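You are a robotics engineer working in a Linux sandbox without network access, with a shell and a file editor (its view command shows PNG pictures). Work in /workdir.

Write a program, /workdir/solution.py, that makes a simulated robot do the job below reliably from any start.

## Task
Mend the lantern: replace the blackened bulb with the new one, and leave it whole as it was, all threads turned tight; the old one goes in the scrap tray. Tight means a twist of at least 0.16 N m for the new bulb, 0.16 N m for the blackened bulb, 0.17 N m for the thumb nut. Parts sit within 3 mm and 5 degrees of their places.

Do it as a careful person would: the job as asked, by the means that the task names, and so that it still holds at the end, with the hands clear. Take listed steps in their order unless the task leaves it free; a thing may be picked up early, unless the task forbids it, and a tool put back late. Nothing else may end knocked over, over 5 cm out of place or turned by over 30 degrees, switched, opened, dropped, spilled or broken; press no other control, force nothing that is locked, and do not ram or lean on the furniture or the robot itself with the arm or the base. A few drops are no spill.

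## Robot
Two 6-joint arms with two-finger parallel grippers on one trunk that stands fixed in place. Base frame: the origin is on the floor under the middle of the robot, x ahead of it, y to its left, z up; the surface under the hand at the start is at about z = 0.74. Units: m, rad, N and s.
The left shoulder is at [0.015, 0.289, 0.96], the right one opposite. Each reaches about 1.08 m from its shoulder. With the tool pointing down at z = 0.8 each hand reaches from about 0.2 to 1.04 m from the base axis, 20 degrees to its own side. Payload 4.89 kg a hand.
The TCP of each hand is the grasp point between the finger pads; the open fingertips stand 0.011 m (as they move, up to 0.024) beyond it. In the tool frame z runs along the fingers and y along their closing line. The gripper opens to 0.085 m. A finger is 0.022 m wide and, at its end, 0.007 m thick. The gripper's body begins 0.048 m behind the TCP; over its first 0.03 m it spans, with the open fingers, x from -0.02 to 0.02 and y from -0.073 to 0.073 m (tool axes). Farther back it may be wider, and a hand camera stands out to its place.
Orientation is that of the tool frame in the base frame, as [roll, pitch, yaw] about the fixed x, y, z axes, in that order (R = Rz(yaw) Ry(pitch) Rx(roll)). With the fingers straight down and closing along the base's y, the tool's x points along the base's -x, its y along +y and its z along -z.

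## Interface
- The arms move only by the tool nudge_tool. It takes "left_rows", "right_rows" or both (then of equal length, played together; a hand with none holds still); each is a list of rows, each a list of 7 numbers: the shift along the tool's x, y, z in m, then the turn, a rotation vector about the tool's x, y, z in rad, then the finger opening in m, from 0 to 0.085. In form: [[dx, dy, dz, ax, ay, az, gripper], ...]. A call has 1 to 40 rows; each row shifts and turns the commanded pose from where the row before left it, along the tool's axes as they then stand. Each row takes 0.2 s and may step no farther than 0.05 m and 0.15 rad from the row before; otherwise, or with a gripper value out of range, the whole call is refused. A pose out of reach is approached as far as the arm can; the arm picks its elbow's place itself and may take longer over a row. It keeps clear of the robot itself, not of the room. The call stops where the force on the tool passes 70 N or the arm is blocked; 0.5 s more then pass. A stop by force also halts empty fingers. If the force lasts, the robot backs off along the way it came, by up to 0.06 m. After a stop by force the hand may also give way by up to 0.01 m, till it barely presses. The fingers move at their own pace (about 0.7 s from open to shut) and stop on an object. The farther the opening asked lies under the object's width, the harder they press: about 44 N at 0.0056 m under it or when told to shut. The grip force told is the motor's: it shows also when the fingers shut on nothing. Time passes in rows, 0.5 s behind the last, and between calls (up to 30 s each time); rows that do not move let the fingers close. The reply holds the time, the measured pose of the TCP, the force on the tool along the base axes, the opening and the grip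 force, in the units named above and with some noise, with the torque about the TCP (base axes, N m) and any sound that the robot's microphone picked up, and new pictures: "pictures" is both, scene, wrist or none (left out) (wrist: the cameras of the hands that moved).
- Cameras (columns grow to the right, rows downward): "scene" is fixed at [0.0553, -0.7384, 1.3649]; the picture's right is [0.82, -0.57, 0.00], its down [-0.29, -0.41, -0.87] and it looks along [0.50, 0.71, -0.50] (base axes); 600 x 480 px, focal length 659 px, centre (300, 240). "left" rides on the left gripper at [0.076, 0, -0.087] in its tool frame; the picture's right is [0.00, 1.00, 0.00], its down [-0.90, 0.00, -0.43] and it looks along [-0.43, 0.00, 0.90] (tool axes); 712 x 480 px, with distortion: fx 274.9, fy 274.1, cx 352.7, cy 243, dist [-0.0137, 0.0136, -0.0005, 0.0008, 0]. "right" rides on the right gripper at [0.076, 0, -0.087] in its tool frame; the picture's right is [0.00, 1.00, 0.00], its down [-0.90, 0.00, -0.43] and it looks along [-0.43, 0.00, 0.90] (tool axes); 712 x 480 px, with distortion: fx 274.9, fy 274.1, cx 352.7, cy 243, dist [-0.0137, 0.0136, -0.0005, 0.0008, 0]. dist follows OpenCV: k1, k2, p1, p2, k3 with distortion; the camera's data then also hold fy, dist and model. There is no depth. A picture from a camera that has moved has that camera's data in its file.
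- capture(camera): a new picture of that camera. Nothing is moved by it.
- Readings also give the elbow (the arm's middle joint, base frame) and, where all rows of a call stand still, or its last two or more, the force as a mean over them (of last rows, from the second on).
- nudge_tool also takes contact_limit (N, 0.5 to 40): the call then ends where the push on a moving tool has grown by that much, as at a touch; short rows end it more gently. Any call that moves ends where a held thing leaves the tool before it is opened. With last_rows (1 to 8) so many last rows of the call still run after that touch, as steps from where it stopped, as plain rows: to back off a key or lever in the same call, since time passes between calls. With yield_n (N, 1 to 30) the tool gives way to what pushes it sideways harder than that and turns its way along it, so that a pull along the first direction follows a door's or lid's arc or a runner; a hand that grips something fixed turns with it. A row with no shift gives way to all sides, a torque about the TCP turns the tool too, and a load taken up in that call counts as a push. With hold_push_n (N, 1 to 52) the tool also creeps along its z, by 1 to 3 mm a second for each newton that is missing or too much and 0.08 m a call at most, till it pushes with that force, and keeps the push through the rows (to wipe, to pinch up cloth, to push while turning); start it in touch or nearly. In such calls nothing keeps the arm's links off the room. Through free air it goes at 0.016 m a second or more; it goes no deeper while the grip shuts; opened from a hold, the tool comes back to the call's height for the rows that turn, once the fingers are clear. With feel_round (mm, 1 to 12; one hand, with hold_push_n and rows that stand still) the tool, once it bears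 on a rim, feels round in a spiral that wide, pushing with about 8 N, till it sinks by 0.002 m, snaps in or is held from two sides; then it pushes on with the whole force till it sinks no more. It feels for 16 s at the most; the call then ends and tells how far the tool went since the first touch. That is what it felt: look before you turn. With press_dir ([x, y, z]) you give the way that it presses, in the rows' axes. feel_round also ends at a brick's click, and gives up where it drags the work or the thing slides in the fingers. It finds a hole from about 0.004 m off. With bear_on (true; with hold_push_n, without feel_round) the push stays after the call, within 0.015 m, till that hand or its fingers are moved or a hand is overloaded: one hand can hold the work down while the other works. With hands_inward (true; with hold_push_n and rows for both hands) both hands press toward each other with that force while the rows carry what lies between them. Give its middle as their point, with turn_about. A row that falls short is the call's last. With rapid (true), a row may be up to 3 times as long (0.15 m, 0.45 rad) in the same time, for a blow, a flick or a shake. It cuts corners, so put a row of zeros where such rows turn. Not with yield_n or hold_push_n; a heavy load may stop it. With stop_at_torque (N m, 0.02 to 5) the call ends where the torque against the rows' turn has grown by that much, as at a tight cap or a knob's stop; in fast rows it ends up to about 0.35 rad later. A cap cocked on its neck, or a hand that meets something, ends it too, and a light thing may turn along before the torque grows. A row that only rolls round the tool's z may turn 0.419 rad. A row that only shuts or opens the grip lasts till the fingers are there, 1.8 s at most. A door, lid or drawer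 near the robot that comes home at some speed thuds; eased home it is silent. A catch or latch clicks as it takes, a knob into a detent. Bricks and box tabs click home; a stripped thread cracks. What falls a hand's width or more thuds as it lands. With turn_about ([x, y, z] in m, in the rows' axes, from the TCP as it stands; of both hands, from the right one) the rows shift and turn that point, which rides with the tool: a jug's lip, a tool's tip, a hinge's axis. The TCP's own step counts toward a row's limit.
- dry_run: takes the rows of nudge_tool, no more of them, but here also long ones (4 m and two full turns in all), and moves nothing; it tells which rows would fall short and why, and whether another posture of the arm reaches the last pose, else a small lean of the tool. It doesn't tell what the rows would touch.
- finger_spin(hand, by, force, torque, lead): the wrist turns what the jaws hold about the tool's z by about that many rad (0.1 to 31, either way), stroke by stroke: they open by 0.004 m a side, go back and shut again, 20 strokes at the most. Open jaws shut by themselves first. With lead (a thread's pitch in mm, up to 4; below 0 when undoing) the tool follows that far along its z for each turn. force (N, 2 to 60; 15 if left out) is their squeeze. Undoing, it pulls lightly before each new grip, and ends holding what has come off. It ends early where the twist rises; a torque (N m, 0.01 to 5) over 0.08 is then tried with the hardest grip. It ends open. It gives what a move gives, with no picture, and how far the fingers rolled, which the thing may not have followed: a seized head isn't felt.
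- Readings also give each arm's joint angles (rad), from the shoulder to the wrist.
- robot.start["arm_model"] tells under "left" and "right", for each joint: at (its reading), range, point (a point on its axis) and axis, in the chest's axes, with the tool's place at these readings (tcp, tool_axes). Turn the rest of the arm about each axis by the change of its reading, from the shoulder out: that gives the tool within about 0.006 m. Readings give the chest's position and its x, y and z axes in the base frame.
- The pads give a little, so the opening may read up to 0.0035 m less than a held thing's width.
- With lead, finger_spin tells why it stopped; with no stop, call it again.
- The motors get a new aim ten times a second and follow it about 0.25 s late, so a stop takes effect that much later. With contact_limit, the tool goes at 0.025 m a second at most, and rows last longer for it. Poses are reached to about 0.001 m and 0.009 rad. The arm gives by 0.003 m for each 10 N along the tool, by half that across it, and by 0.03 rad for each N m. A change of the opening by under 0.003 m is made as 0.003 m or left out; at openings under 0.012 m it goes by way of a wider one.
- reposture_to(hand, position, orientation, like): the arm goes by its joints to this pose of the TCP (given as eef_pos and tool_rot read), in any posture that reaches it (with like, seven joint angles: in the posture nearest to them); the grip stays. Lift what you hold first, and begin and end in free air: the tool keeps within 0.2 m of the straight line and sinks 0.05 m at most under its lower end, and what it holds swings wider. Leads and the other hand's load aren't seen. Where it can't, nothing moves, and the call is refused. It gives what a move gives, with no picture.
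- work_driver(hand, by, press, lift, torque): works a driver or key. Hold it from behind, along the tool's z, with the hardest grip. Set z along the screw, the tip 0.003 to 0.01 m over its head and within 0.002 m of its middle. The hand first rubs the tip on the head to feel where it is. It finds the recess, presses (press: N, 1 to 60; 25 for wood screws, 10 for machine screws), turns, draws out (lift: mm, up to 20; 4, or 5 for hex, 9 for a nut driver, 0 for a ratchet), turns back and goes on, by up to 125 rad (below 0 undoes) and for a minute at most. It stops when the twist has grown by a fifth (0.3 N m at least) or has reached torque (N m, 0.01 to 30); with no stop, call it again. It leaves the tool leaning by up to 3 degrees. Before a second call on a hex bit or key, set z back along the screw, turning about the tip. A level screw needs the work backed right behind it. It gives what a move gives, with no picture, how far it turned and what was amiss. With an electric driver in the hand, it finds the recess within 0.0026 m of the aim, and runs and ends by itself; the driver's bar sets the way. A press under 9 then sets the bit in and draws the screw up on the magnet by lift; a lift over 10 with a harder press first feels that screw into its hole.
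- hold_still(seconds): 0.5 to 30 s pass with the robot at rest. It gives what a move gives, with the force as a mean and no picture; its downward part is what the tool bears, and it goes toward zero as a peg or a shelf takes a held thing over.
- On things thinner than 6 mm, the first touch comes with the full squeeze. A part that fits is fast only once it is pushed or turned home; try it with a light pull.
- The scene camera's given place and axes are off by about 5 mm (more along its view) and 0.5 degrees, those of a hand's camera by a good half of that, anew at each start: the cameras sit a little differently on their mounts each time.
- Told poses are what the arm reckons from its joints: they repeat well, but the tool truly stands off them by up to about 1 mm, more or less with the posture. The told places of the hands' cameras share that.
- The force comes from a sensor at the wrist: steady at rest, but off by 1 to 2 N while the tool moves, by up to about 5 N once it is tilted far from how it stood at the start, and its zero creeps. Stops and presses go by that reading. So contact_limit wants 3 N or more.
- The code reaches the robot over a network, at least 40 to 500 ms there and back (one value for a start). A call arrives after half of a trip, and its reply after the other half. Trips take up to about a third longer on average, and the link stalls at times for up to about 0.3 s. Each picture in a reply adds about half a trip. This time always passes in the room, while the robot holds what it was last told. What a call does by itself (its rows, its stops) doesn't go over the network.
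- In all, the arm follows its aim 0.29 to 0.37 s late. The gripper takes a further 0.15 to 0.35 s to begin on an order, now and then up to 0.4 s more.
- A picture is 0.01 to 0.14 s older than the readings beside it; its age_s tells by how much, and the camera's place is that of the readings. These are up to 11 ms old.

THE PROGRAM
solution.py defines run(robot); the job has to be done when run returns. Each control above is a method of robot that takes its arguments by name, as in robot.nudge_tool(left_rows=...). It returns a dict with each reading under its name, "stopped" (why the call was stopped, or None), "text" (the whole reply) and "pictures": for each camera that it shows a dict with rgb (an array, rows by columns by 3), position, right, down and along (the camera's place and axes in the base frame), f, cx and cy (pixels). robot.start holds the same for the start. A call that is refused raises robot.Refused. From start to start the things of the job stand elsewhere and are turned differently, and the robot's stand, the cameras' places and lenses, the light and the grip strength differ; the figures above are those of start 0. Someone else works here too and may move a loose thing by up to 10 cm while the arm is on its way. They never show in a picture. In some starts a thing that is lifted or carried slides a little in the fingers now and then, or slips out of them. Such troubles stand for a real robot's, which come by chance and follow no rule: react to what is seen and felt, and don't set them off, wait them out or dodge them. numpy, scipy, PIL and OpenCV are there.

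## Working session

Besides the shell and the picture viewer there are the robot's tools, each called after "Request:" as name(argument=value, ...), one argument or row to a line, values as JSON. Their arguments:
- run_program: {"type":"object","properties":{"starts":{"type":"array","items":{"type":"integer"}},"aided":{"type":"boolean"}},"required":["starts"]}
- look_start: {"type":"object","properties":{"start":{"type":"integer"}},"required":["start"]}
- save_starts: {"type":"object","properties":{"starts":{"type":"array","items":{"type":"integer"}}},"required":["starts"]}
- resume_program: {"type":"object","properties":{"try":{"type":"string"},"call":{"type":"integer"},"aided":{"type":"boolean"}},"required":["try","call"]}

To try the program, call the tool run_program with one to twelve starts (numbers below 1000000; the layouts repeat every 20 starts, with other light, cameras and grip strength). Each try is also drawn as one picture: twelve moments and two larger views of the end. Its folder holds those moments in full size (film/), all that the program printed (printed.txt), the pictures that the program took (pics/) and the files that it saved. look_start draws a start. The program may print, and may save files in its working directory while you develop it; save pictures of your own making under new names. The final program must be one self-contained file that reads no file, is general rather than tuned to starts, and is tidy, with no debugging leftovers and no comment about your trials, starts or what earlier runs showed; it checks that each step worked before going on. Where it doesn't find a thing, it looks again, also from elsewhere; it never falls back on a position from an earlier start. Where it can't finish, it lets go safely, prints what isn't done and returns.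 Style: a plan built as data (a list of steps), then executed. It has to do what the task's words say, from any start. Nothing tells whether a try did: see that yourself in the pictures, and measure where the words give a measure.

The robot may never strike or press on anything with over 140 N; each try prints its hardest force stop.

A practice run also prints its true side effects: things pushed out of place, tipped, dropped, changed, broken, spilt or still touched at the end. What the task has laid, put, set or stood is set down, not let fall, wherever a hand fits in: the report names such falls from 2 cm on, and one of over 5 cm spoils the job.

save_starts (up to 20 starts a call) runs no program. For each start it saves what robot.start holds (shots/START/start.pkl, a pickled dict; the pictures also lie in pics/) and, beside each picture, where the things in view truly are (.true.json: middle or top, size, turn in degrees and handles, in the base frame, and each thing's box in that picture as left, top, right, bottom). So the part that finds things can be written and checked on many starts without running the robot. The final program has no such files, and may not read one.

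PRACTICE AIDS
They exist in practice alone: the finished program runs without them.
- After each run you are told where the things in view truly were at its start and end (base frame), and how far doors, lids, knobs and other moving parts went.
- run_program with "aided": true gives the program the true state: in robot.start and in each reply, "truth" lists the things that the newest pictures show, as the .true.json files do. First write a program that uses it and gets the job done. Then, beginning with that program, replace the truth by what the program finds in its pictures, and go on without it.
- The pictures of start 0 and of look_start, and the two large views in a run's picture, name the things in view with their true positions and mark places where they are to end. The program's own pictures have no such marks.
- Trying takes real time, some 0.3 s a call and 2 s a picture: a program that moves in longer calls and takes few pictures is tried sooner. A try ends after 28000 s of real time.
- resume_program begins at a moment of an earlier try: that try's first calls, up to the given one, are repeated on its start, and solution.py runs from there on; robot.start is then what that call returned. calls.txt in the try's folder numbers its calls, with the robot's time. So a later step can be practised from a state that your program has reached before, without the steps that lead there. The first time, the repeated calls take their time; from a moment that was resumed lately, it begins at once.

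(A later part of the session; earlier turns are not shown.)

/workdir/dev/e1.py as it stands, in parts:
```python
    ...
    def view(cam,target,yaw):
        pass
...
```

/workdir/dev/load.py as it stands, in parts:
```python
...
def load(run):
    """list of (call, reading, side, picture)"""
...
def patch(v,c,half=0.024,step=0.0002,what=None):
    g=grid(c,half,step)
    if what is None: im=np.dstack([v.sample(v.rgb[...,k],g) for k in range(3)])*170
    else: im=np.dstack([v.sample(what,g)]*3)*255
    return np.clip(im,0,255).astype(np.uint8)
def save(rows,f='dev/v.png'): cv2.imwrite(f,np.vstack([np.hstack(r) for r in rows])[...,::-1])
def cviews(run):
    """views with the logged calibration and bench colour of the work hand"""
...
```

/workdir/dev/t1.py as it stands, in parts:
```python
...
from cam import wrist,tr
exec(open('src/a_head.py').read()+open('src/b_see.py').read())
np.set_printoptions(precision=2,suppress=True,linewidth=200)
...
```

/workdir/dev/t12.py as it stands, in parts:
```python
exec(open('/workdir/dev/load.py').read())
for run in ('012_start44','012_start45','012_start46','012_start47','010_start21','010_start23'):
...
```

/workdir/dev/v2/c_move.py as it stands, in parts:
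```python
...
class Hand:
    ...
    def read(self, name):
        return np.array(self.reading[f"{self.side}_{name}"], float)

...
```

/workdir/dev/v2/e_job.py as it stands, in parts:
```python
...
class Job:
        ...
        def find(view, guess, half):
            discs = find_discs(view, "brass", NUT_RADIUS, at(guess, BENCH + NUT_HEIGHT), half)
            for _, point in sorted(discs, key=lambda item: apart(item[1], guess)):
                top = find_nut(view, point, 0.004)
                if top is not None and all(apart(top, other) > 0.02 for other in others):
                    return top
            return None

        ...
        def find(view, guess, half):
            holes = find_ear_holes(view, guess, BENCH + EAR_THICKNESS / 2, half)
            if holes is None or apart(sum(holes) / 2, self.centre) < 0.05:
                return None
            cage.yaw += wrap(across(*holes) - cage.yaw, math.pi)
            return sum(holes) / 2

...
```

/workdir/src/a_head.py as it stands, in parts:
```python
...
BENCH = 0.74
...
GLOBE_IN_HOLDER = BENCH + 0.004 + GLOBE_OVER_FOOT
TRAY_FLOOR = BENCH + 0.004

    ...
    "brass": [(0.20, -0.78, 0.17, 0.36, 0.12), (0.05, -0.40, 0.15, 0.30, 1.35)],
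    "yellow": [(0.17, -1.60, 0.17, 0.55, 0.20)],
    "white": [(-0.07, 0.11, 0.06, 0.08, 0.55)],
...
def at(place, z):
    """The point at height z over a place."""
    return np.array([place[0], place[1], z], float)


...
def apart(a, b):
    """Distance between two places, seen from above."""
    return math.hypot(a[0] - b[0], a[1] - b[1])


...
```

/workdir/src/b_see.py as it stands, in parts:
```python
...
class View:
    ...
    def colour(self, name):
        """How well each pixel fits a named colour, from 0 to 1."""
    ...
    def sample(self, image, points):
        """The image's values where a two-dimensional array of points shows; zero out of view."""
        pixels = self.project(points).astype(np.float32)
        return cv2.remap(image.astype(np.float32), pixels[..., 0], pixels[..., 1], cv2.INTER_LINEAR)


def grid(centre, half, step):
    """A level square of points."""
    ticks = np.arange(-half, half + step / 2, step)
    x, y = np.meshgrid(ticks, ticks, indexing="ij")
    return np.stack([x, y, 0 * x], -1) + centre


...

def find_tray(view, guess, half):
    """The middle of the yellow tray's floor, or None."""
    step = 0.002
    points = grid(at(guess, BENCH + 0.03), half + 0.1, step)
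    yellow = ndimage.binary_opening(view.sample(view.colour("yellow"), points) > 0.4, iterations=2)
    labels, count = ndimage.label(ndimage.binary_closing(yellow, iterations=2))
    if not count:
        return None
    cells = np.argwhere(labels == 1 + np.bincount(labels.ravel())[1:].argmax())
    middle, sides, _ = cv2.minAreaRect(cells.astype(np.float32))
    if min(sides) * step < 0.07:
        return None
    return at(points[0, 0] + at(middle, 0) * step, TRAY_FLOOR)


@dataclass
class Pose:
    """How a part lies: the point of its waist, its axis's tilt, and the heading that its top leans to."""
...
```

```bash
cd /workdir; cat src/e_job.py; cat dev/build.sh dev/sum.sh dev/load.py
```

```text
# ---------------------------------------------------------------- the job

CAMERA_OUT = 0.076
NUT_GRIP = 0.0125    # of the TCP over a nut's top
KNOB_GRIP = 0.013    # over the knob's top
GLOBE_GRIP = 0.0075  # over the middle of a globe
CLEAR = KNOB_TOP + 0.05
LOOKOUTS = [(-0.12, 0.0), (-0.05, 0.16), (-0.05, -0.16), (-0.2, 0.16), (-0.2, -0.16), (0.03, 0.0),
            (-0.05, 0.32), (-0.05, -0.32)]


@dataclass
class Part:
    """A loose part: how the hand holds it, and where it rests while it is off the lantern."""
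    name: str
    width: float
    opening: float
    reach: float              # from the TCP down to its foot
    over: float               # the TCP's height for carrying it
    place: np.ndarray = None  # of its foot
    yaw: float = 0.0
    resting: bool = False


class Job:
    """What is known about the work, and the steps that do it."""

    def __init__(self, robot):
        self.hands = {side: Hand(robot, side) for side in ("left", "right")}
        self.hand = None
        self.held = None
        self.centre = sum(hand.position for hand in self.hands.values()) / 2
        self.turn = 0.0
        self.studs, self.socket = [], None
        self.nuts = [Part("thumb nut", 0.024, 0.04, NUT_GRIP + NUT_HEIGHT, CLEAR) for _ in range(2)]
        self.cage = Part("cage", 0.021, 0.045, KNOB_GRIP + CAGE_HEIGHT, KNOB_TOP + KNOB_GRIP + 0.09)
        self.old_bulb, self.new_bulb = (Part(name, 0.044, 0.062, GLOBE_GRIP + GLOBE_OVER_FOOT, CLEAR)
                                        for name in ("blackened bulb", "new bulb"))

    # Looking.

    def use_hand_for(self, place):
        """Choose the arm for a place, and move the other out of its way."""
        side, other, away = ("left", "right", -0.45) if place[1] > 0.015 else ("right", "left", 0.45)
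        if self.hand is not self.hands[side]:
            self.hands[other].move(np.array([0.55, place[1] + away, 1.12]), 0.0)
            self.hand = self.hands[side]

    def look_down_on(self, place, z=0.96, yaw=0.0, opening=None):
        """A picture with the camera straight over a place, as far as the leaflet behind the lantern allows."""
        position = at(place, z) + CAMERA_OUT * heading(yaw)
        position[0] = min(position[0], self.centre[0] + 0.11)
        self.hand.travel(position, yaw, min(z, CLEAR), opening)
        return self.hand.look()

    def survey(self):
        """A picture of the whole work place."""
        self.hand.travel(at(self.centre, 1.08) - [0.1, 0, 0], 0.0, CLEAR, None if self.held else WIDE_OPEN)
        return self.hand.look()

    def search(self, name, find, guess):
        """Find a thing with find(view, guess, half): near a guess, else from elsewhere; then look from above it."""
        for spot in [guess] + [self.centre + [*offset, 0] for offset in LOOKOUTS]:
            found = find(self.look_down_on(spot - [0.04, 0, 0], 0.98), spot, 0.13)
            if found is not None and apart(found, spot) > 0.02:
                found = find(self.look_down_on(found), found, 0.02)
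            if found is not None:
                return found
        raise Trouble(f"the {name} is nowhere to be seen")

    def locate_nut(self, nut):
        """Find a nut on the bench, leaving aside the studs and the other nut."""
        others = [stud.axis for stud in self.studs] + [other.place for other in self.nuts if other.resting and other is not nut]

        def find(view, guess, half):
            discs = find_discs(view, "brass", NUT_RADIUS, at(guess, BENCH + NUT_HEIGHT), half)
            for _, point in sorted(discs, key=lambda item: apart(item[1], guess)):
                top = find_nut(view, point, 0.004)
                if top is not None and all(apart(top, other) > 0.02 for other in others):
                    return top
            return None

        nut.place, nut.resting = at(self.search(nut.name, find, nut.place), BENCH), True

    def locate_cage(self):
        """Find the cage on the bench by the holes in its ears."""
        cage = self.cage

        def find(view, guess, half):
            holes = find_ear_holes(view, guess, BENCH + EAR_THICKNESS / 2, half)
            if holes is None or apart(sum(holes) / 2, self.centre) < 0.05:
                return None
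            cage.yaw += wrap(across(*holes) - cage.yaw, math.pi)
            return sum(holes) / 2

        cage.place, cage.resting = at(self.search(cage.name, find, cage.place), BENCH), True

    def nut_is_on(self, stud):
        view = self.look_down_on(stud.axis)
        return bool(find_discs(view, "brass", NUT_RADIUS, at(stud.axis, NUT_TOP + stud.run), 0.003, least=0.3))

    def socket_is_bare(self):
        """Whether the socket shows as a white ring round a dark hole."""
        view = self.look_down_on(self.centre)
        points = grid(at(self.centre, SOCKET_TOP), 0.02, 0.001)
        light, out = view.sample(view.mix("light"), points), np.linalg.norm(points - points[20, 20], axis=-1)
        core, ring = np.median(light[out < 0.008]), np.median(light[(out > 0.014) & (out < 0.0175)])
        note("socket", core, ring)  #dev
        return ring > 2.2 * core

    def knob_over_lantern(self):
        """The top of the cage's knob, from two pictures, if the cage is on the lantern."""
        guess = at(self.centre, KNOB_TOP)
        views = [self.look_down_on(guess + [0, aside, 0]) for aside in (-0.03, 0.03)]
        points = [find_knob(view, guess, 0.025) for view in views]
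        if points[0] is None or points[1] is None:
            return None
        knob = triangulate(views, points)
        note("knob", (knob - guess) * 1000)  #dev
        return knob if -0.012 < knob[2] - KNOB_TOP < 0.04 else None

    def cage_is_seated(self):
        knob = self.knob_over_lantern()
        return knob is not None and apart(knob, self.centre) < 0.003 and knob[2] < KNOB_TOP + 0.006

    # Handling.

    def free_yaw(self, place):
        """The yaw near zero at which hand and camera keep clear of the tall things."""
        tall = [self.centre] + [part.place for part in (self.cage, self.old_bulb, self.new_bulb)
                                if part.resting and apart(part.place, place) > 0.02]

        def room(yaw):
            side = 0.06 * heading(yaw + math.pi / 2)
            outline = [place - CAMERA_OUT * heading(yaw), place + side, place - side]
            return min(apart(point, thing) for point in outline for thing in tall)

        return max(np.radians(np.arange(-120, 121, 15)), key=lambda yaw: min(room(yaw), 0.09) - 0.004 * abs(yaw))

    def choose_places(self):
        """Find bare bench for the cage and the nuts, as far as they do not rest on it yet."""
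        bench = BenchMap(self.survey(), self.centre)
        spots = bench.points.reshape(-1, 3)
        away = bench.distance(self.centre)
        behind = np.maximum(bench.points[..., 0] - self.centre[0], 0)
        if not self.cage.resting:
            choices = []
            for yaw in np.radians([0, 30, -30, 60, -60, 90]):
                ear = EAR_REACH * heading(self.turn + yaw + math.pi / 2)
                room = np.minimum(bench.room - 0.042, np.minimum(bench.room_at(ear), bench.room_at(-ear)) - 0.014)
                score = np.minimum(room, 0.025) - 0.1 * away - 0.3 * behind - 0.004 * abs(yaw) - (room < 0.008)
                choices.append((score.max(), spots[score.argmax()], self.turn + yaw, ear))
            _, self.cage.place, self.cage.yaw, ear = max(choices, key=lambda choice: choice[0])
            for offset, radius in ((0, 0.055), (ear, 0.015), (-ear, 0.015)):
                bench.reserve(self.cage.place + offset, radius)
        for nut, stud in zip(self.nuts, self.studs):
            if not nut.resting:
                score = np.minimum(bench.room, 0.045) - 0.08 * bench.distance(stud.axis) - 0.3 * behind
                nut.place = spots[(score - (bench.room < 0.028) - (away < 0.135)).argmax()]
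                nut.yaw = self.free_yaw(nut.place)
                bench.reserve(nut.place, 0.015)
        note("places", self.cage.place, self.cage.yaw, [(n.place, n.yaw) for n in self.nuts])  #dev

    def reach_round(self, name, position, yaw, opening):
        """Bring the open fingers down round a thing, stopping at a touch."""
        self.hand.travel(position + 0.03 * UP, yaw, CLEAR, opening)
        if not self.hand.lower(position, 6, position[2] + 0.002):
            raise Trouble(f"the fingers met something at the {name}")

    def take(self, part, position, yaw):
        self.reach_round(part.name, position, yaw, part.opening)
        self.hand.settle(position, yaw)
        self.hand.grip(SHUT)
        if abs(self.hand.width - part.width) > 0.004:
            raise Trouble(f"the jaws did not close on the {part.name}")
        self.held, part.resting = part, False

    def take_off(self, part, thread):
        """Unscrew a part and lift it off its thread."""
        thread.rise = thread.run if thread.rise is None else thread.rise
        self.reach_round(part.name, thread.axis, thread.start(-1), thread.opening)
        unscrew(self.hand, thread)
        self.held = part
        if self.hand.move(at(self.hand.position, thread.axis[2] + 0.03), touch=10):
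            raise Trouble(f"the {part.name} sticks")

    def carry(self, position, yaw):
        self.hand.travel(position, yaw, self.held.over)
        if abs(self.hand.width - self.held.width) > 0.005:
            raise Dropped(f"the {self.held.name} is not in the hand")

    def put_down(self):
        """Stand the held part in its resting place and draw the hand off."""
        hand, part = self.hand, self.held
        position = part.place + part.reach * UP
        self.carry(position + 0.025 * UP, part.yaw)
        if not hand.lower(position - 0.012 * UP, 4, position[2] + 0.01):
            raise Trouble(f"something is in the way of the {part.name}")
        hand.grip(part.opening)
        self.held, part.resting = None, True
        hand.move(hand.position + 0.05 * UP)

    def recover(self):
        """After a trouble: put down what is still in the hand, and draw the open hand clear."""
        hand = self.hand
        hand.rest()
        holding = self.held and abs(hand.width - self.held.width) < 0.005
        if holding and not hand.move(hand.position + 0.02 * UP, touch=12):
            self.put_down()
        self.held = None
        hand.grip(min(WIDE_OPEN, max(hand.opening, hand.width + 0.009)))
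        hand.move(hand.position + 0.03 * UP, lean=hand.lean, touch=15)
        hand.move(at(hand.position, max(CLEAR, hand.position[2])))

    def held_nut(self):
        """Where the held nut's top is, in the tool's axes."""
        hand = self.hand
        top = find_bore(hand.look(), hand.position - NUT_GRIP * UP)
        if top is None:
            raise Trouble("the nut does not sit right in the fingers")
        note("held nut", (top - hand.position) @ hand.axes * 1000)  #dev
        return (top - hand.position) @ hand.axes

    def held_cage(self):
        """The middle of the held cage's foot from the TCP, and its turn against the hand's.

        Where the cage has slid along the fingers, the apparent spacing of its ears tells by how much.
        """
        hand = self.hand
        view = hand.look()
        holes = find_ear_holes(view, hand.position, hand.position[2] - self.cage.reach + EAR_THICKNESS / 2, 0.03)
        if holes is None:
            raise Trouble("the cage does not hang right in the fingers")
        scale = 2 * EAR_REACH / apart(*holes)
        middle = view.eye + (sum(holes) / 2 - view.eye) * (scale if abs(scale - 1) > 0.008 else 1)
        offset, turn = middle - EAR_THICKNESS / 2 * UP - hand.position, wrap(across(*holes) - hand.yaw, math.pi)
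        note("held cage", offset @ hand.axes * 1000, math.degrees(turn), apart(*holes))  #dev
        return offset, turn

    def held_bulb(self):
        """The middle of the held globe from the TCP."""
        hand = self.hand
        offset = trace_held_globe(hand.look(), hand.position - GLOBE_GRIP * UP) - hand.position
        note("held bulb", offset @ hand.axes * 1000)  #dev
        return offset

    def screw_in(self, part, thread):
        """Tighten a part; one that jams is taken off again for a new try."""
        if self.hand.position[2] > thread.axis[2] + 2 * thread.run:
            self.reach_round(part.name, thread.axis + thread.rise * UP, thread.start(1), thread.opening)
        try:
            screw_home(self.hand, thread)
        except Jammed:
            self.take_off(part, thread)
            raise

    # The steps.

    def find_lantern(self):
        between = self.centre
        self.use_hand_for(between)
        for ahead, aside in ((0.5, 0.0), (0.5, 0.15), (0.5, -0.15), (0.62, 0.0), (0.38, 0.0)):
            self.hand.move(np.array([ahead, between[1] + aside, 1.08]), 0.0)
            self.hand.camera.bench_colour = None
            nuts = find_lantern(self.hand.look(), self.hand.position + [0.1, 0, 0], 0.3)
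            if nuts:
                self.centre = at((nuts[0] + nuts[1]) / 2, BENCH)
                self.use_hand_for(self.centre)
                return
        raise Trouble("the lantern is nowhere to be seen")

    def measure_lantern(self):
        """Look at the nuts and the knob from all sides; that places them and sets the camera right."""
        hand, sightings = self.hand, []
        hand.camera.bench_colour = None
        self.survey()
        view = self.look_down_on(self.centre)
        nuts = find_lantern(view, self.centre, 0.1)
        if not nuts:
            self.find_lantern()
            raise Trouble("the lantern is not where it seemed to be")
        points = {0: nuts[0], 1: nuts[1], "knob": at((nuts[0] + nuts[1]) / 2, KNOB_TOP)}
        turn = across(*nuts)

        def sight(view, *names):
            for name in names:
                point = (find_knob if name == "knob" else find_nut)(view, points[name])
                if point is not None:
                    sightings.append((view, name, view.project(point)))

        sight(view, 0, 1, "knob")
        hand.move(at(points["knob"], CLEAR), 0.0)
        sight(hand.look(), 0, 1)
        for index, yaw in ((0, turn - math.pi / 2), (1, turn + math.pi / 2)):
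            sight(self.look_down_on(points["knob"] - 0.02 * heading(yaw), 0.95, yaw), 0, 1, "knob")
            for z, swing in ((0.85, -0.55), (0.82, 0.55)):
                hand.travel(at(points[index], z), yaw + swing, CLEAR if z > 0.83 else z, opening=0.045)
                sight(hand.look(), index)
        points, misfit = calibrate(hand.camera, sightings, points)
        note("calibrated", len(sightings), misfit, points, hand.camera.error)  #dev
        if len(sightings) < 10 or misfit > 1.0:
            raise Trouble("the pictures of the lantern do not agree")
        self.centre = at((points[0] + points[1] + points["knob"]) / 3, BENCH)
        self.turn = across(points[0], points[1])
        self.studs = [Thread("thumb nut", at(self.centre + side * EAR_REACH * heading(self.turn + math.pi / 2), NUT_TOP + NUT_GRIP),
                             self.turn - side * math.pi / 2, arc=1.25, pitch=0.001, run=0.006, width=0.024, opening=0.033)
                      for side in (1, -1)]
        self.socket = Thread("bulb", at(self.centre, GLOBE_IN_SOCKET + GLOBE_GRIP),
                             self.turn, arc=2.4, pitch=0.0036, run=0.009, width=0.044, opening=0.058)

    def take_nut_off(self, index):
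        nut, stud = self.nuts[index], self.studs[index]
        if stud.rise is not None or self.nut_is_on(stud):
            self.choose_places()
            self.take_off(nut, stud)
            self.put_down()
        self.locate_nut(nut)

    def take_cage_off(self):
        hand, cage = self.hand, self.cage
        knob = None if cage.resting else self.knob_over_lantern()
        if knob is not None:
            self.choose_places()
            if np.linalg.norm(knob - at(self.centre, KNOB_TOP)) < 0.004:
                knob = at(self.centre, KNOB_TOP)
            self.take(cage, knob + KNOB_GRIP * UP, self.turn)
            if hand.move(hand.position + 0.03 * UP, touch=15):
                raise Trouble("the cage sticks")
            self.put_down()
        self.locate_cage()

    def scrap_old_bulb(self):
        bulb = self.old_bulb
        bulb.place = self.search("tray", find_tray, self.centre + [0, -0.17, 0] if bulb.place is None else bulb.place)
        if self.socket.rise is not None or not self.socket_is_bare():
            self.take_off(bulb, self.socket)
            self.hand.look()  #dev
            bulb.place = self.search("tray", find_tray, bulb.place)
            self.put_down()
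        view = self.look_down_on(bulb.place)
        tray = find_tray(view, bulb.place, 0.12)
        if tray is None or not find_discs(view, "dark", GLOBE_RADIUS, tray + 0.04 * UP, 0.03, least=0.6):
            raise Trouble("the blackened bulb is not in the tray")

    def put_bulb_in(self):
        hand, bulb, socket = self.hand, self.new_bulb, self.socket
        if socket.rise is None and not self.socket_is_bare():
            socket.rise = socket.run
        if socket.rise is None:
            globe = find_new_bulb(self.survey(), self.centre, 0.3)
            globe = self.search(bulb.name, find_new_bulb, self.centre if globe is None else globe)
            bulb.yaw = self.free_yaw(globe)
            hand.travel(globe + 0.055 * UP, bulb.yaw, CLEAR, bulb.opening)
            globe = find_new_bulb(hand.look(), globe, 0.01)
            if globe is None:
                raise Trouble("the new bulb is not where it was")
            bulb.place = globe - GLOBE_OVER_FOOT * UP
            self.take(bulb, globe + GLOBE_GRIP * UP, bulb.yaw)
            self.held_bulb()  #dev
            self.carry(socket.axis + 0.035 * UP, socket.start(1))
            start_thread(hand, socket, at(self.centre, GLOBE_IN_SOCKET) - self.held_bulb())
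            self.held = None
        self.screw_in(bulb, socket)
        if self.socket_is_bare():
            raise Trouble("the new bulb does not show in the socket")

    def put_cage_on(self):
        hand, cage = self.hand, self.cage
        seat = at(self.centre, CAGE_SEAT)
        if not cage.resting and self.cage_is_seated():
            return
        self.take_cage_off()
        self.take(cage, cage.place + cage.reach * UP, cage.yaw)
        self.carry(at(self.centre, cage.over), self.turn)
        for height in (0.07, 0.03, 0.024):
            offset, turn = self.held_cage()
            hand.settle(seat - offset + height * UP, self.turn - turn)
        if not hand.insert(seat - offset - 0.004 * UP, seat[2] - offset[2] + 0.003):
            raise Trouble("the cage does not go down over the studs")
        hand.grip(cage.opening)
        self.held = None
        if not self.cage_is_seated():
            raise Trouble("the cage does not sit right")

    def put_nut_on(self, index):
        hand, nut, stud = self.hand, self.nuts[index], self.studs[index]
        if stud.rise is None and not nut.resting and self.nut_is_on(stud):
            stud.rise = stud.run
        if stud.rise is None:
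            self.locate_nut(nut)
            top, nut.yaw = nut.place + NUT_HEIGHT * UP, self.free_yaw(nut.place)
            hand.travel(top + 0.04 * UP, nut.yaw, CLEAR, nut.opening)
            top = find_bore(hand.look(), top)
            if top is None:
                raise Trouble("the nut is not where it was")
            self.take(nut, top + NUT_GRIP * UP, nut.yaw)
            taken = self.held_nut()
            self.carry(stud.axis + 0.028 * UP, stud.start(1))
            offset = self.held_nut()
            if np.linalg.norm(offset - taken) > 0.001:
                raise Trouble("the nut slid in the fingers")
            start_thread(hand, stud, at(stud.axis, NUT_TOP) - hand.axes @ offset)
            self.held = None
        self.screw_in(nut, stud)
        hand.move(stud.axis + 0.03 * UP, stud.yaw)
        top = find_nut(hand.look(), at(stud.axis, NUT_TOP))
        note("nut on", None if top is None else (top - stud.axis) * 1000)  #dev
        if top is not None and apart(top, stud.axis) > 0.0015:
            self.take_off(nut, stud)
            raise Trouble("the nut stands over its seat")

    def withdraw(self):
        self.survey()


@dataclass
class Step:
    what: str
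    action: object
    arguments: tuple = ()
    tries: int = 5


PLAN = [
    Step("find the lantern", Job.find_lantern, tries=2),
    Step("measure the lantern", Job.measure_lantern),
    Step("take the left nut off", Job.take_nut_off, (0,)),
    Step("take the right nut off", Job.take_nut_off, (1,)),
    Step("take the cage off", Job.take_cage_off),
    Step("put the blackened bulb in the tray", Job.scrap_old_bulb),
    Step("screw the new bulb in", Job.put_bulb_in),
    Step("put the cage on", Job.put_cage_on),
    Step("screw the left nut on", Job.put_nut_on, (0,)),
    Step("screw the right nut on", Job.put_nut_on, (1,)),
    Step("draw the hand clear", Job.withdraw),
]


def attempt(robot, job, step):
    """Do a step, getting clear and starting it again after each trouble; True once it has worked."""
    for _ in range(step.tries):
        note("STEP", step.what)  #dev
        try:
            step.action(job, *step.arguments)
            return True
        except (Trouble, robot.Refused) as trouble:
            print(f"Trying to {step.what}: {trouble}")
            note("TROUBLE", trouble)  #dev
            job.hand.look()  #dev
        try:
            job.recover()
        except (Trouble, robot.Refused) as trouble:
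            print(f"Getting clear: {trouble}")
    return False


def run(robot):
    job = Job(robot)
    for number, step in enumerate(PLAN):
        if not attempt(robot, job, step):
            print("Not done: " + "; ".join(left.what for left in PLAN[number:]))
            return
    print("The lantern is mended.")
#!/bin/bash
cd /workdir
if [ "$1" = dev ]; then cat src/[a-z]_*.py dev/rec.py $2 > solution.py
else cat src/[a-z]_*.py | grep -v '#dev$' > solution.py; fi
python -c "import ast;ast.parse(open('solution.py').read())" && wc -l solution.py
#!/bin/bash
for d in /workdir/runs/$1_start*; do echo "== ${d##*/}"
grep -o 'SLIP.*' $d/log.txt | tr '\n' ' '; grep -h '^# \(TROUBLE\|rim\)' $d/log.txt | cut -c1-110; grep -h 'heard\|sound' $d/log.txt | cut -c1-20,90-220 | head -3
awk '/^# tighten/{t=t" "$3} /^# tight /{print "tight",$3,":",substr(t,length(t)-24); t=""}' $d/log.txt | tr '\n' ';'; echo
[ -n "$2" ] && grep -h "^# \($2\)" $d/log.txt | cut -c3-60 | tr -s ' ' | tr '\n' ';' && echo
done
import sys,pickle,time,glob,json,re
from PIL import Image
exec(''.join(open(f).read() for f in sorted(glob.glob('/workdir/src/[a-z]_*.py'))))
note=lambda *a:None
np.set_printoptions(precision=2,suppress=True,linewidth=200)
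def load(run):
    """list of (call, reading, side, picture)"""
    S=pickle.load(open(f'/workdir/runs/{run}/log.pkl','rb'))
    files=[f for f in sorted(glob.glob(f'/workdir/runs/{run}/pics/*.png'),key=lambda f:int(re.findall(r'/(\d+)_\w+\.png',f)[0])) if 'scene' not in f and '/000_' not in f]
    out=[]
    for (n,r,pics),f in zip(S,files):
        side,p=list(pics.items())[0]
        p=dict(p,rgb=np.array(Image.open(f).convert('RGB')),file=f); out.append((n,r,side,p))
    return out
def hand_of(r,side):
    h=Hand.__new__(Hand); h.side=side; h.reading=r; return h
def true(r,n): return [np.array(t['centre']) for t in r['truth'] if t['name']==n and 'centre' in t]
def views(run,error=None):
    D=load(run); cams={}; out={}
    for n,r,side,p in D:
        h=hand_of(r,side)
        if side not in cams: cams[side]=Camera(p,h.position,h.axes)
        v=View(p,cams[side],h.position,h.axes); v.r=r; v.hand=h; out[n]=v
    return out
def recal(V,n=9):
    """repeat the calibration offline"""
    vs=list(V.values()); cam=vs[1].camera
    L=true(vs[1].r,'caged glass')[0]*[1,1,0]
    pts={0:L+[0,.062,NUT_TOP],1:L+[0,-.062,NUT_TOP],'k':L+[0,0,KNOB_TOP]}; S=[]; miss=[]
    for i,(v,names) in enumerate(zip(vs[1:n],((0,1,'k'),(0,1),(0,1,'k'),(0,),(0,),(0,1,'k'),(1,),(1,)))):
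        for nm in names:
            q=(find_knob if nm=='k' else find_nut)(v,pts[nm])
            if q is None: miss.append((i,nm))
            else: S.append((v,nm,v.project(q)))
    pts,e=calibrate(cam,S,pts); return L,pts,e,miss,S
def patch(v,c,half=0.024,step=0.0002,what=None):
    g=grid(c,half,step)
    if what is None: im=np.dstack([v.sample(v.rgb[...,k],g) for k in range(3)])*170
    else: im=np.dstack([v.sample(what,g)]*3)*255
    return np.clip(im,0,255).astype(np.uint8)
def save(rows,f='dev/v.png'): cv2.imwrite(f,np.vstack([np.hstack(r) for r in rows])[...,::-1])
def cviews(run):
    """views with the logged calibration and bench colour of the work hand"""
    V=views(run); t=open(f'/workdir/runs/{run}/log.txt').read()
    e=np.array(re.findall(r'calibrated.*\[([^\]]*)\]\n',t)[0].split(),float)
    n0=int([l for l in t[t.find('# STEP measure') if 'STEP measure' in t else 0:].split('\n') if l and l[0]!='#'][0].split()[0])
    cam=list(V.values())[-1].camera; cam.error=e
    first=[v for n,v in V.items() if v.camera is cam and n>=n0][0]; cam.bench_colour=bench_colour(first.picture['rgb'])
    for v in V.values():
        if v.camera is cam: v.rgb=(v.picture['rgb']/cam.bench_colour).astype(np.float32); v._shades={}
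    return V
def thing(v,name,near=None):
    T=[t for t in v.r['truth'] if t['name']==name and 'centre' in t]
    return T[0] if near is None else min(T,key=lambda t:apart(t['centre'],near))
```

```bash
cd /workdir; cat dev/rec.py; cat > dev/t16.py <<'E'
exec(open('/workdir/dev/load.py').read())
rows=[]
for s in (60,72,74,76):
    run=f'015_start{s}'
    V=cviews(run); t=open(f'runs/{run}/log.txt').read()
    i=t.find('not in the tray'); 
    n=[int(l.split()[0]) for l in t[:i].split('\n') if l and l[0].isdigit()][-1]
    v=V[n]; T=[x for x in v.r['truth'] if 'tray' in x['name']][0]; c=np.array(T['centre'])
    c=at(c,BENCH+0.03)
    rows.append([patch(v,c,0.1,0.0008),patch(v,c,0.1,0.0008,v.colour('yellow')),patch(v,c,0.1,0.0008,v.colour('dark'))])
    print(T, v.position if hasattr(v,'position') else v.tool_position)
    g=grid(c,0.03,0.01); im=np.dstack([v.sample(v.rgb[...,k],g) for k in range(3)])+0.01
    print(np.log(im[0,:,0]/im[0,:,1]),np.log(im[0,:,2]/im[0,:,1]),im[0,:,1])
save(rows)
E
python dev/t16.py
```

```text
import pickle as _pickle, traceback as _tb
_LOG = open('log.txt', 'w'); _SHOTS = []; _N = [0]
np.set_printoptions(precision=4, suppress=True, linewidth=250)
def note(*a):
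    print('#', *[round(x, 4) if isinstance(x, float) else x for x in a], file=_LOG, flush=True)
_SHORT = {'caged glass': 'C', 'new bulb': 'N', 'blackened bulb': 'O', 'thumb nut': 'n', 'scrap tray': 'T', 'bulb holder': 'H'}
class _Rec:
    def __init__(s, robot):
        s._r = robot; s.start = robot.start; s.Refused = robot.Refused; s._last = {}; s._side = 'left'; s._o = None
    def __getattr__(s, name):
        f = getattr(s._r, name)
        def call(**k):
            r = f(**k)
            if name in ('dry_run', 'capture'):
                _N[0] += 1; return r
            _N[0] += 1
            s._side = side = 'left' if 'left_rows' in k else 'right' if 'right_rows' in k else s._side
            t = []; seen = {}
            for x in r.get('truth') or []:
                if x['name'] in _SHORT and 'centre' in x:
                    key = _SHORT[x['name']]; v = (*[round(c * 1000) for c in x['centre']], round(x['yaw']), x['tilt'])
                    seen.setdefault(key, set()).add(v)
                    if v not in s._last.get(key, ()): t.append(key + str(v).replace(' ', ''))
            s._last.update(seen)
            if (r.get(side + '_grasp_force') or 0) > 15 and r.get('truth'):
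                P = np.array(r[side + '_eef_pos']); A = Rotation.from_euler('xyz', r[side + '_tool_rot']).as_matrix()
                near = [(apart(x['centre'], P), x) for x in r['truth'] if x['name'] in _SHORT and 'centre' in x and _SHORT[x['name']] in 'CNOn' and abs(P[2] - x['centre'][2] - {'C': .067, 'n': .02}.get(_SHORT[x['name']], .022)) < .03]
                if near and min(n[0] for n in near) < 0.02:
                    x = min(near, key=lambda n: n[0])[1]; o = (np.array(x['centre']) - P) @ A * 1000
                    if s._o is not None and s._o[0] == x['name'] and (np.linalg.norm(o - s._o[1]) > 2.6 or abs(x['tilt'] - s._o[2]) > 3):
                        t.append('SLIP%s->%s,tilt%s->%s' % (s._o[1].round(1), o.round(1), s._o[2], x['tilt'])); s._o = None
                    if s._o is None or s._o[0] != x['name']: s._o = (x['name'], o, x['tilt'])
            elif (r.get(side + '_grasp_force') or 0) <= 15: s._o = None
            opt = ' '.join(f'{a[:7]}={b}' for a, b in k.items() if not a.endswith('_rows') and a != 'pictures')
            snd = [l for l in r['text'].split('\n') if 'sound' in l or 'heard' in l]
            g = lambda n: r.get(side + '_' + n)
            p = g('eef_pos') or [0, 0, 0]
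            j = lambda v: ','.join(str(x) for x in v or [])
            print(_N[0], f"t{r['time']:.0f}", name[:3], opt, j([round(x * 1000, 1) for x in p]), 'y%.2f' % wrap((g('tool_rot') or [0, 0, 0])[2] - math.pi), 'F' + j(g('force')), 'M' + j(g('moment')), 'w%s' % g('grip_width'), 'g%s' % g('grasp_force'),
                  ('STOP ' + r['stopped'].split('hand): ')[-1][:40]) if r.get('stopped') else '', *snd, *t, file=_LOG, flush=True)
            if r.get('pictures'):
                _SHOTS.append((_N[0], {a: b for a, b in r.items() if a != 'pictures'}, {c: {a: b for a, b in v.items() if a != 'rgb'} for c, v in r['pictures'].items()}))
            return r
        return call
_run = run
def run(robot):
    try: _run(_Rec(robot))
    except Exception:
        print(_tb.format_exc()[-200:]); note(_tb.format_exc())
    _pickle.dump(_SHOTS, open('log.pkl', 'wb'))Traceback (most recent call last):
  File "/workdir/dev/t16.py", line 8, in <module>
    v=V[n]; T=[x for x in v.r['truth'] if 'tray' in x['name']][0]; c=np.array(T['centre'])
                                                                              ~^^^^^^^^^^
KeyError: 'centre'
```

View /workdir/dev/v.png

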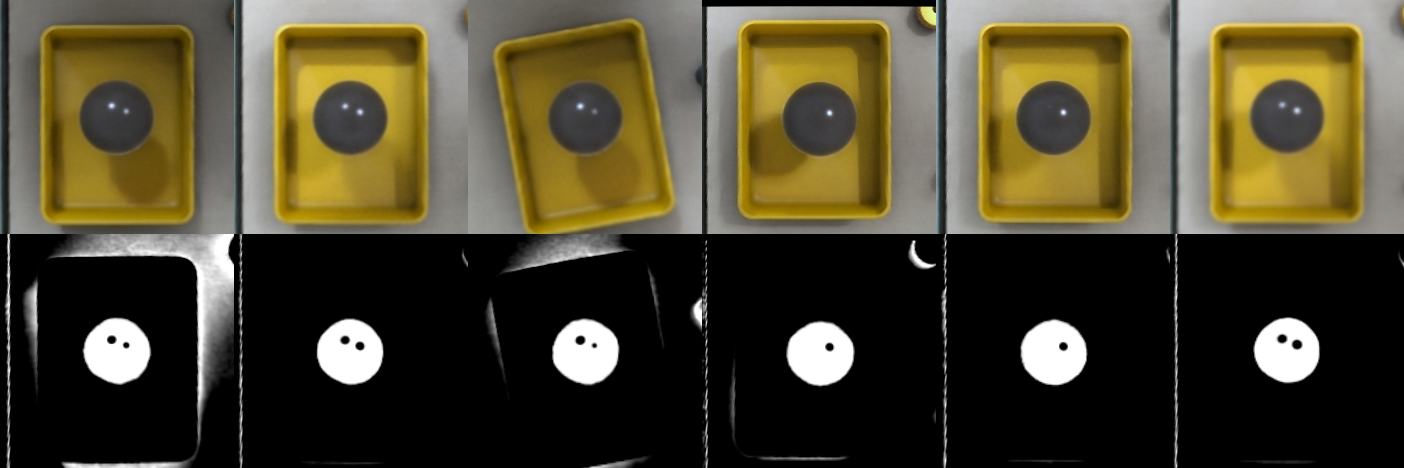

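```bash
cd /workdir; sed -i "s/c=np.array(T\['centre'\])/print(T); c=np.array(T.get('centre',T.get('top',T.get('middle'))))/" dev/t16.py; sed -i 's/^save(rows)/save([rows[0]+rows[1],rows[2]+rows[3]])/' dev/t16.py; python dev/t16.py
```

```text
{'name': 'scrap tray', 'top': [0.528, -0.23, 0.744], 'size': [0.09, 0.12], 'yaw': 90.0}
{'name': 'scrap tray', 'top': [0.528, -0.23, 0.744], 'size': [0.09, 0.12], 'yaw': 90.0} [ 0.6  -0.23  0.96]
[0.15 0.15 0.15 0.14 0.16 0.15 0.15] [-0.99 -1.32 -1.31 -1.13 -1.22 -1.23 -1.19] [1.12 1.08 1.05 1.05 1.05 1.06 0.95]
{'name': 'scrap tray', 'top': [0.628, -0.18, 0.744], 'size': [0.09, 0.12], 'yaw': 90.0}
{'name': 'scrap tray', 'top': [0.628, -0.18, 0.744], 'size': [0.09, 0.12], 'yaw': 90.0} [ 0.7  -0.18  0.96]
[0.16 0.17 0.17 0.17 0.17 0.18 0.23] [-0.93 -1.43 -1.43 -1.44 -1.42 -1.45 -1.66] [0.99 0.95 0.93 0.9  0.87 0.85 0.57]
{'name': 'scrap tray', 'top': [0.628, -0.23, 0.744], 'size': [0.09, 0.12], 'yaw': 90.0}
{'name': 'scrap tray', 'top': [0.628, -0.23, 0.744], 'size': [0.09, 0.12], 'yaw': 90.0} [ 0.7  -0.23  0.96]
[0.15 0.15 0.16 0.16 0.16 0.16 0.19] [-0.97 -1.37 -1.38 -1.37 -1.38 -1.35 -1.31] [1.05 1.01 0.98 0.95 0.95 0.95 0.77]
{'name': 'scrap tray', 'top': [0.528, -0.23, 0.744], 'size': [0.09, 0.12], 'yaw': 90.0}
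{'name': 'scrap tray', 'top': [0.528, -0.23, 0.744], 'size': [0.09, 0.12], 'yaw': 90.0} [ 0.6  -0.23  0.96]
[0.15 0.15 0.15 0.14 0.15 0.16 0.16] [-1.   -1.33 -1.28 -0.95 -1.23 -1.25 -1.17] [1.13 1.1  1.08 1.   1.08 1.1  0.96]
```

View /workdir/dev/v.png

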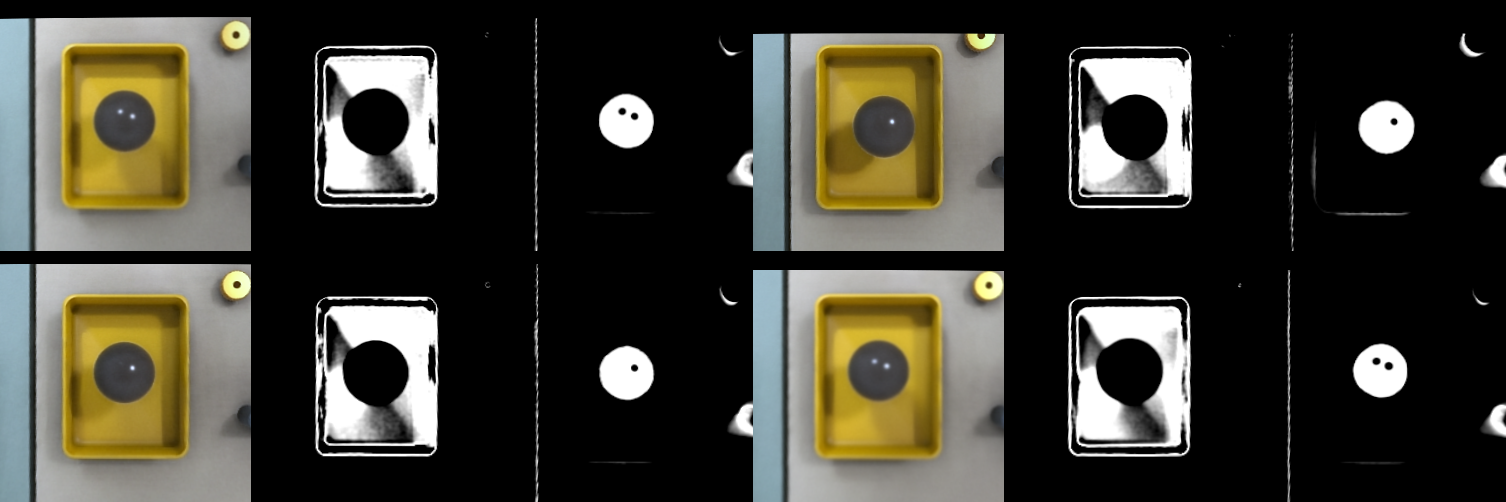

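```bash
cd /workdir; python - <<'E'
import re
p='src/a_head.py'; s=open(p).read()
s=s.replace('"yellow": [(0.17, -1.60, 0.17, 0.55, 0.20)],','"yellow": [(0.17, -1.45, 0.17, 0.50, 0.20), (0.20, -2.80, 0.25, 1.20, 0.20)],')
open(p,'w').write(s)
p='src/b_see.py'; s=open(p).read()
old=s[s.index('def find_tray'):s.index('@dataclass\nclass Pose')]
new='''def find_tray(view, guess, half):
    """The middle of the yellow tray's floor, or None."""
    step = 0.002
    points = grid(at(guess, TRAY_RIM), half + 0.1, step)
    yellow = ndimage.binary_closing(view.sample(view.colour("yellow"), points) > 0.4, iterations=2)
    labels, count = ndimage.label(ndimage.binary_opening(ndimage.binary_fill_holes(yellow), iterations=2))
    if not count:
        return None
    cells = np.argwhere(labels == 1 + np.bincount(labels.ravel())[1:].argmax())
    middle, sides, _ = cv2.minAreaRect(cells.astype(np.float32))
    note("tray", sorted(round(side * step, 3) for side in sides))  #dev
    if min(sides) * step < 0.07:
        return None
    return at(points[0, 0] + at(middle, 0) * step, TRAY_FLOOR)


'''
s=s.replace(old,new); open(p,'w').write(s)
p='src/a_head.py'; s=open(p).read()
s=s.replace('TRAY_FLOOR = BENCH + 0.004','TRAY_FLOOR, TRAY_RIM = BENCH + 0.004, BENCH + 0.034')
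open(p,'w').write(s)
E
cat > dev/t16.py <<'E'
exec(open('/workdir/dev/load.py').read())
last=[]
def note(*a): last[:]=a[1:]
for d in sorted(glob.glob('runs/01[35]_*')):
    run=d.split('/')[-1]
    try: V=cviews(run)
    except Exception as e: print(run,e); continue
    out=[]
    for n,v in V.items():
        T=[x for x in v.r['truth'] if 'tray' in x['name']]
        if not T: continue
        c=np.array(T[0]['top'])
        if apart(v.eye,c)>0.08: continue
        f=find_tray(v,c+[0.02,0.02,0],0.13)
        out.append(f'{n}:z{v.tool_position[2]:.2f}'+(' None' if f is None else str(np.round((f-c)[:2]*1000).astype(int)))+str(last[0]).replace('0.0','').replace('0.',''))
    print(run,*out)
E
python dev/t16.py 2>&1 | cut -c1-330
```

```text
013_start44 22:z0.85[-1  2][96, 126] 220:z0.98[-1  0][96, 126] 222:z0.96[0 0][96, 124] 244:z0.98[0 0][96, 124] 252:z0.96[1 0][96, 126] 526:z0.83 None[58, 6]
013_start45 22:z0.85[0 2][96, 128] 204:z0.98[-1  0][96, 126] 206:z0.96[0 0][96, 128] 228:z0.98[-1  0][96, 126] 236:z0.96[0 0][96, 128] 495:z0.83 None[54, 64]
013_start48 22:z0.85[15 26][82, 15] 204:z0.98[-1  0][96, 126] 206:z0.96[-1  0][96, 126] 228:z0.98[-1  0][96, 126] 236:z0.96[-1  0][96, 126] 500:z0.83 None[6, 62]
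013_start49 22:z0.85[0 1][98, 124] 204:z0.98[-1  0][96, 126] 206:z0.96[-1  0][96, 126] 228:z0.98[-1 -1][94, 126] 236:z0.96[-1  0][96, 126] 494:z0.83 None[6, 6]
013_start50 25:z0.82[1 2][95, 129] 205:z0.98[-1  0][98, 128] 207:z0.96[ 0 -1][98, 128] 229:z0.98[ 0 -1][98, 127] 237:z0.96[0 0][98, 127] 426:z0.83[1 1][96, 129] 496:z0.83[ 0 14][72, 128]
013_start51 23:z0.85[1 1][98, 126] 205:z0.98[0 0][96, 128] 207:z0.96[1 0][96, 126] 229:z0.98[1 0][96, 126] 237:z0.96[1 0][96, 126] 508:z0.83 None[58, 6]
015_start60 22:z0.85[1 1][98, 126] 204:z0.98[1 0][96, 126] 206:z0.96[1 0][96, 126] 228:z0.98[0 0][96, 124] 236:z0.96[1 0][96, 126] 237:z0.96[1 0][96, 126] 243:z0.98[1 0][96, 126] 247:z0.96[1 0][96, 126] 248:z0.96[1 0][96, 126] 254:z0.98[1 0][96, 126] 258:z0.96[1 0][96, 126] 259:z0.96[1 0][96, 126] 265:z0.98[1 0][96, 126] 269:z0.
015_start62 23:z0.85[0 0][99, 127] 25:z0.82[-10   1][97, 107] 205:z0.98[0 0][97, 127] 207:z0.96[0 0][98, 128] 226:z0.86 None[46, 13] 229:z0.98[0 0][98, 127] 237:z0.96[0 0][98, 128] 257:z0.86 None[49, 132] 520:z0.83[1 1][99, 128] 591:z0.83[1 5][87, 13]
015_start63 22:z0.85[1 1][98, 126] 204:z0.98[1 0][96, 126] 206:z0.96[0 0][96, 124] 228:z0.98[0 0][96, 124] 236:z0.96[1 0][96, 126] 543:z0.83 None[6, 6]
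015_start66 22:z0.85[1 0][96, 126] 24:z0.82[-22   0][8, 96] 204:z0.98[ 1 -2][96, 126] 206:z0.96[0 0][96, 124] 229:z0.98[0 0][96, 124] 237:z0.96[ 1 -1][98, 126] 519:z0.83 None[54, 126]
015_start67 22:z0.85[0 1][99, 127] 24:z0.82[-1  3][94, 128] 204:z0.96[0 0][97, 128] 226:z0.98[0 0][97, 127] 234:z0.96[0 0][97, 127] 438:z0.83[0 0][97, 128] 513:z0.83[-1  5][88, 128]
015_start72 22:z0.85[1 2][96, 126] 204:z0.98[1 0][96, 126] 206:z0.96[2 0][96, 128] 228:z0.98[2 0][96, 124] 230:z0.96[1 0][96, 126] 238:z0.96[1 0][96, 126] 239:z0.96[1 0][96, 126] 245:z0.98[1 0][96, 126] 249:z0.96[1 0][96, 126] 250:z0.96[1 0][96, 126] 256:z0.98[1 0][96, 126] 260:z0.96[1 0][96, 126] 261:z0.96[1 0][96, 126] 267:z0.
015_start73 22:z0.85[1 1][98, 126] 202:z0.98[0 0][96, 124] 204:z0.96[-1  0][96, 126] 226:z0.98[-1  0][96, 126] 234:z0.96[0 0][96, 124] 518:z0.83 None[62, 126]
015_start74 22:z0.85[1 1][98, 126] 202:z0.98[0 0][96, 124] 204:z0.96[0 0][96, 124] 226:z0.98[0 0][96, 124] 234:z0.96[0 0][96, 124] 235:z0.96[0 0][96, 124] 241:z0.98[0 0][96, 124] 245:z0.96[0 0][96, 124] 246:z0.96[0 0][96, 124] 252:z0.98[0 0][96, 124] 256:z0.96[0 0][96, 124] 257:z0.96[0 0][96, 124] 263:z0.98[0 0][96, 124] 267:z0.
015_start75 22:z0.85[1 0][96, 126] 204:z0.98[0 0][96, 124] 206:z0.96[1 0][96, 126] 228:z0.98[0 0][96, 124] 236:z0.96[0 0][96, 124] 556:z0.83 None[58, 6]
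015_start76 22:z0.85[1 1][94, 126] 202:z0.98[0 0][96, 124] 204:z0.96[1 0][96, 126] 226:z0.98[0 0][96, 124] 234:z0.96[0 0][96, 124] 235:z0.96[0 0][96, 124] 241:z0.98[0 0][96, 124] 245:z0.96[0 0][96, 124] 511:z0.83 None[58, 6]
015_start77 22:z0.85[0 3][94, 128] 202:z0.98[0 0][96, 128] 204:z0.96[-1  0][96, 126] 226:z0.98[-1  0][96, 126] 234:z0.96[-1  0][96, 126] 490:z0.83 None[54, 62]
015_start78 22:z0.85[1 1][98, 126] 111:z0.98[0 0][96, 124] 221:z0.98[0 0][96, 124] 223:z0.96[0 0][96, 124] 245:z0.98[0 0][96, 124] 253:z0.96[1 0][96, 126] 535:z0.81[19 28][77, 151] 546:z0.81[20 28][76, 151] 557:z0.81[19 28][77, 149]
```

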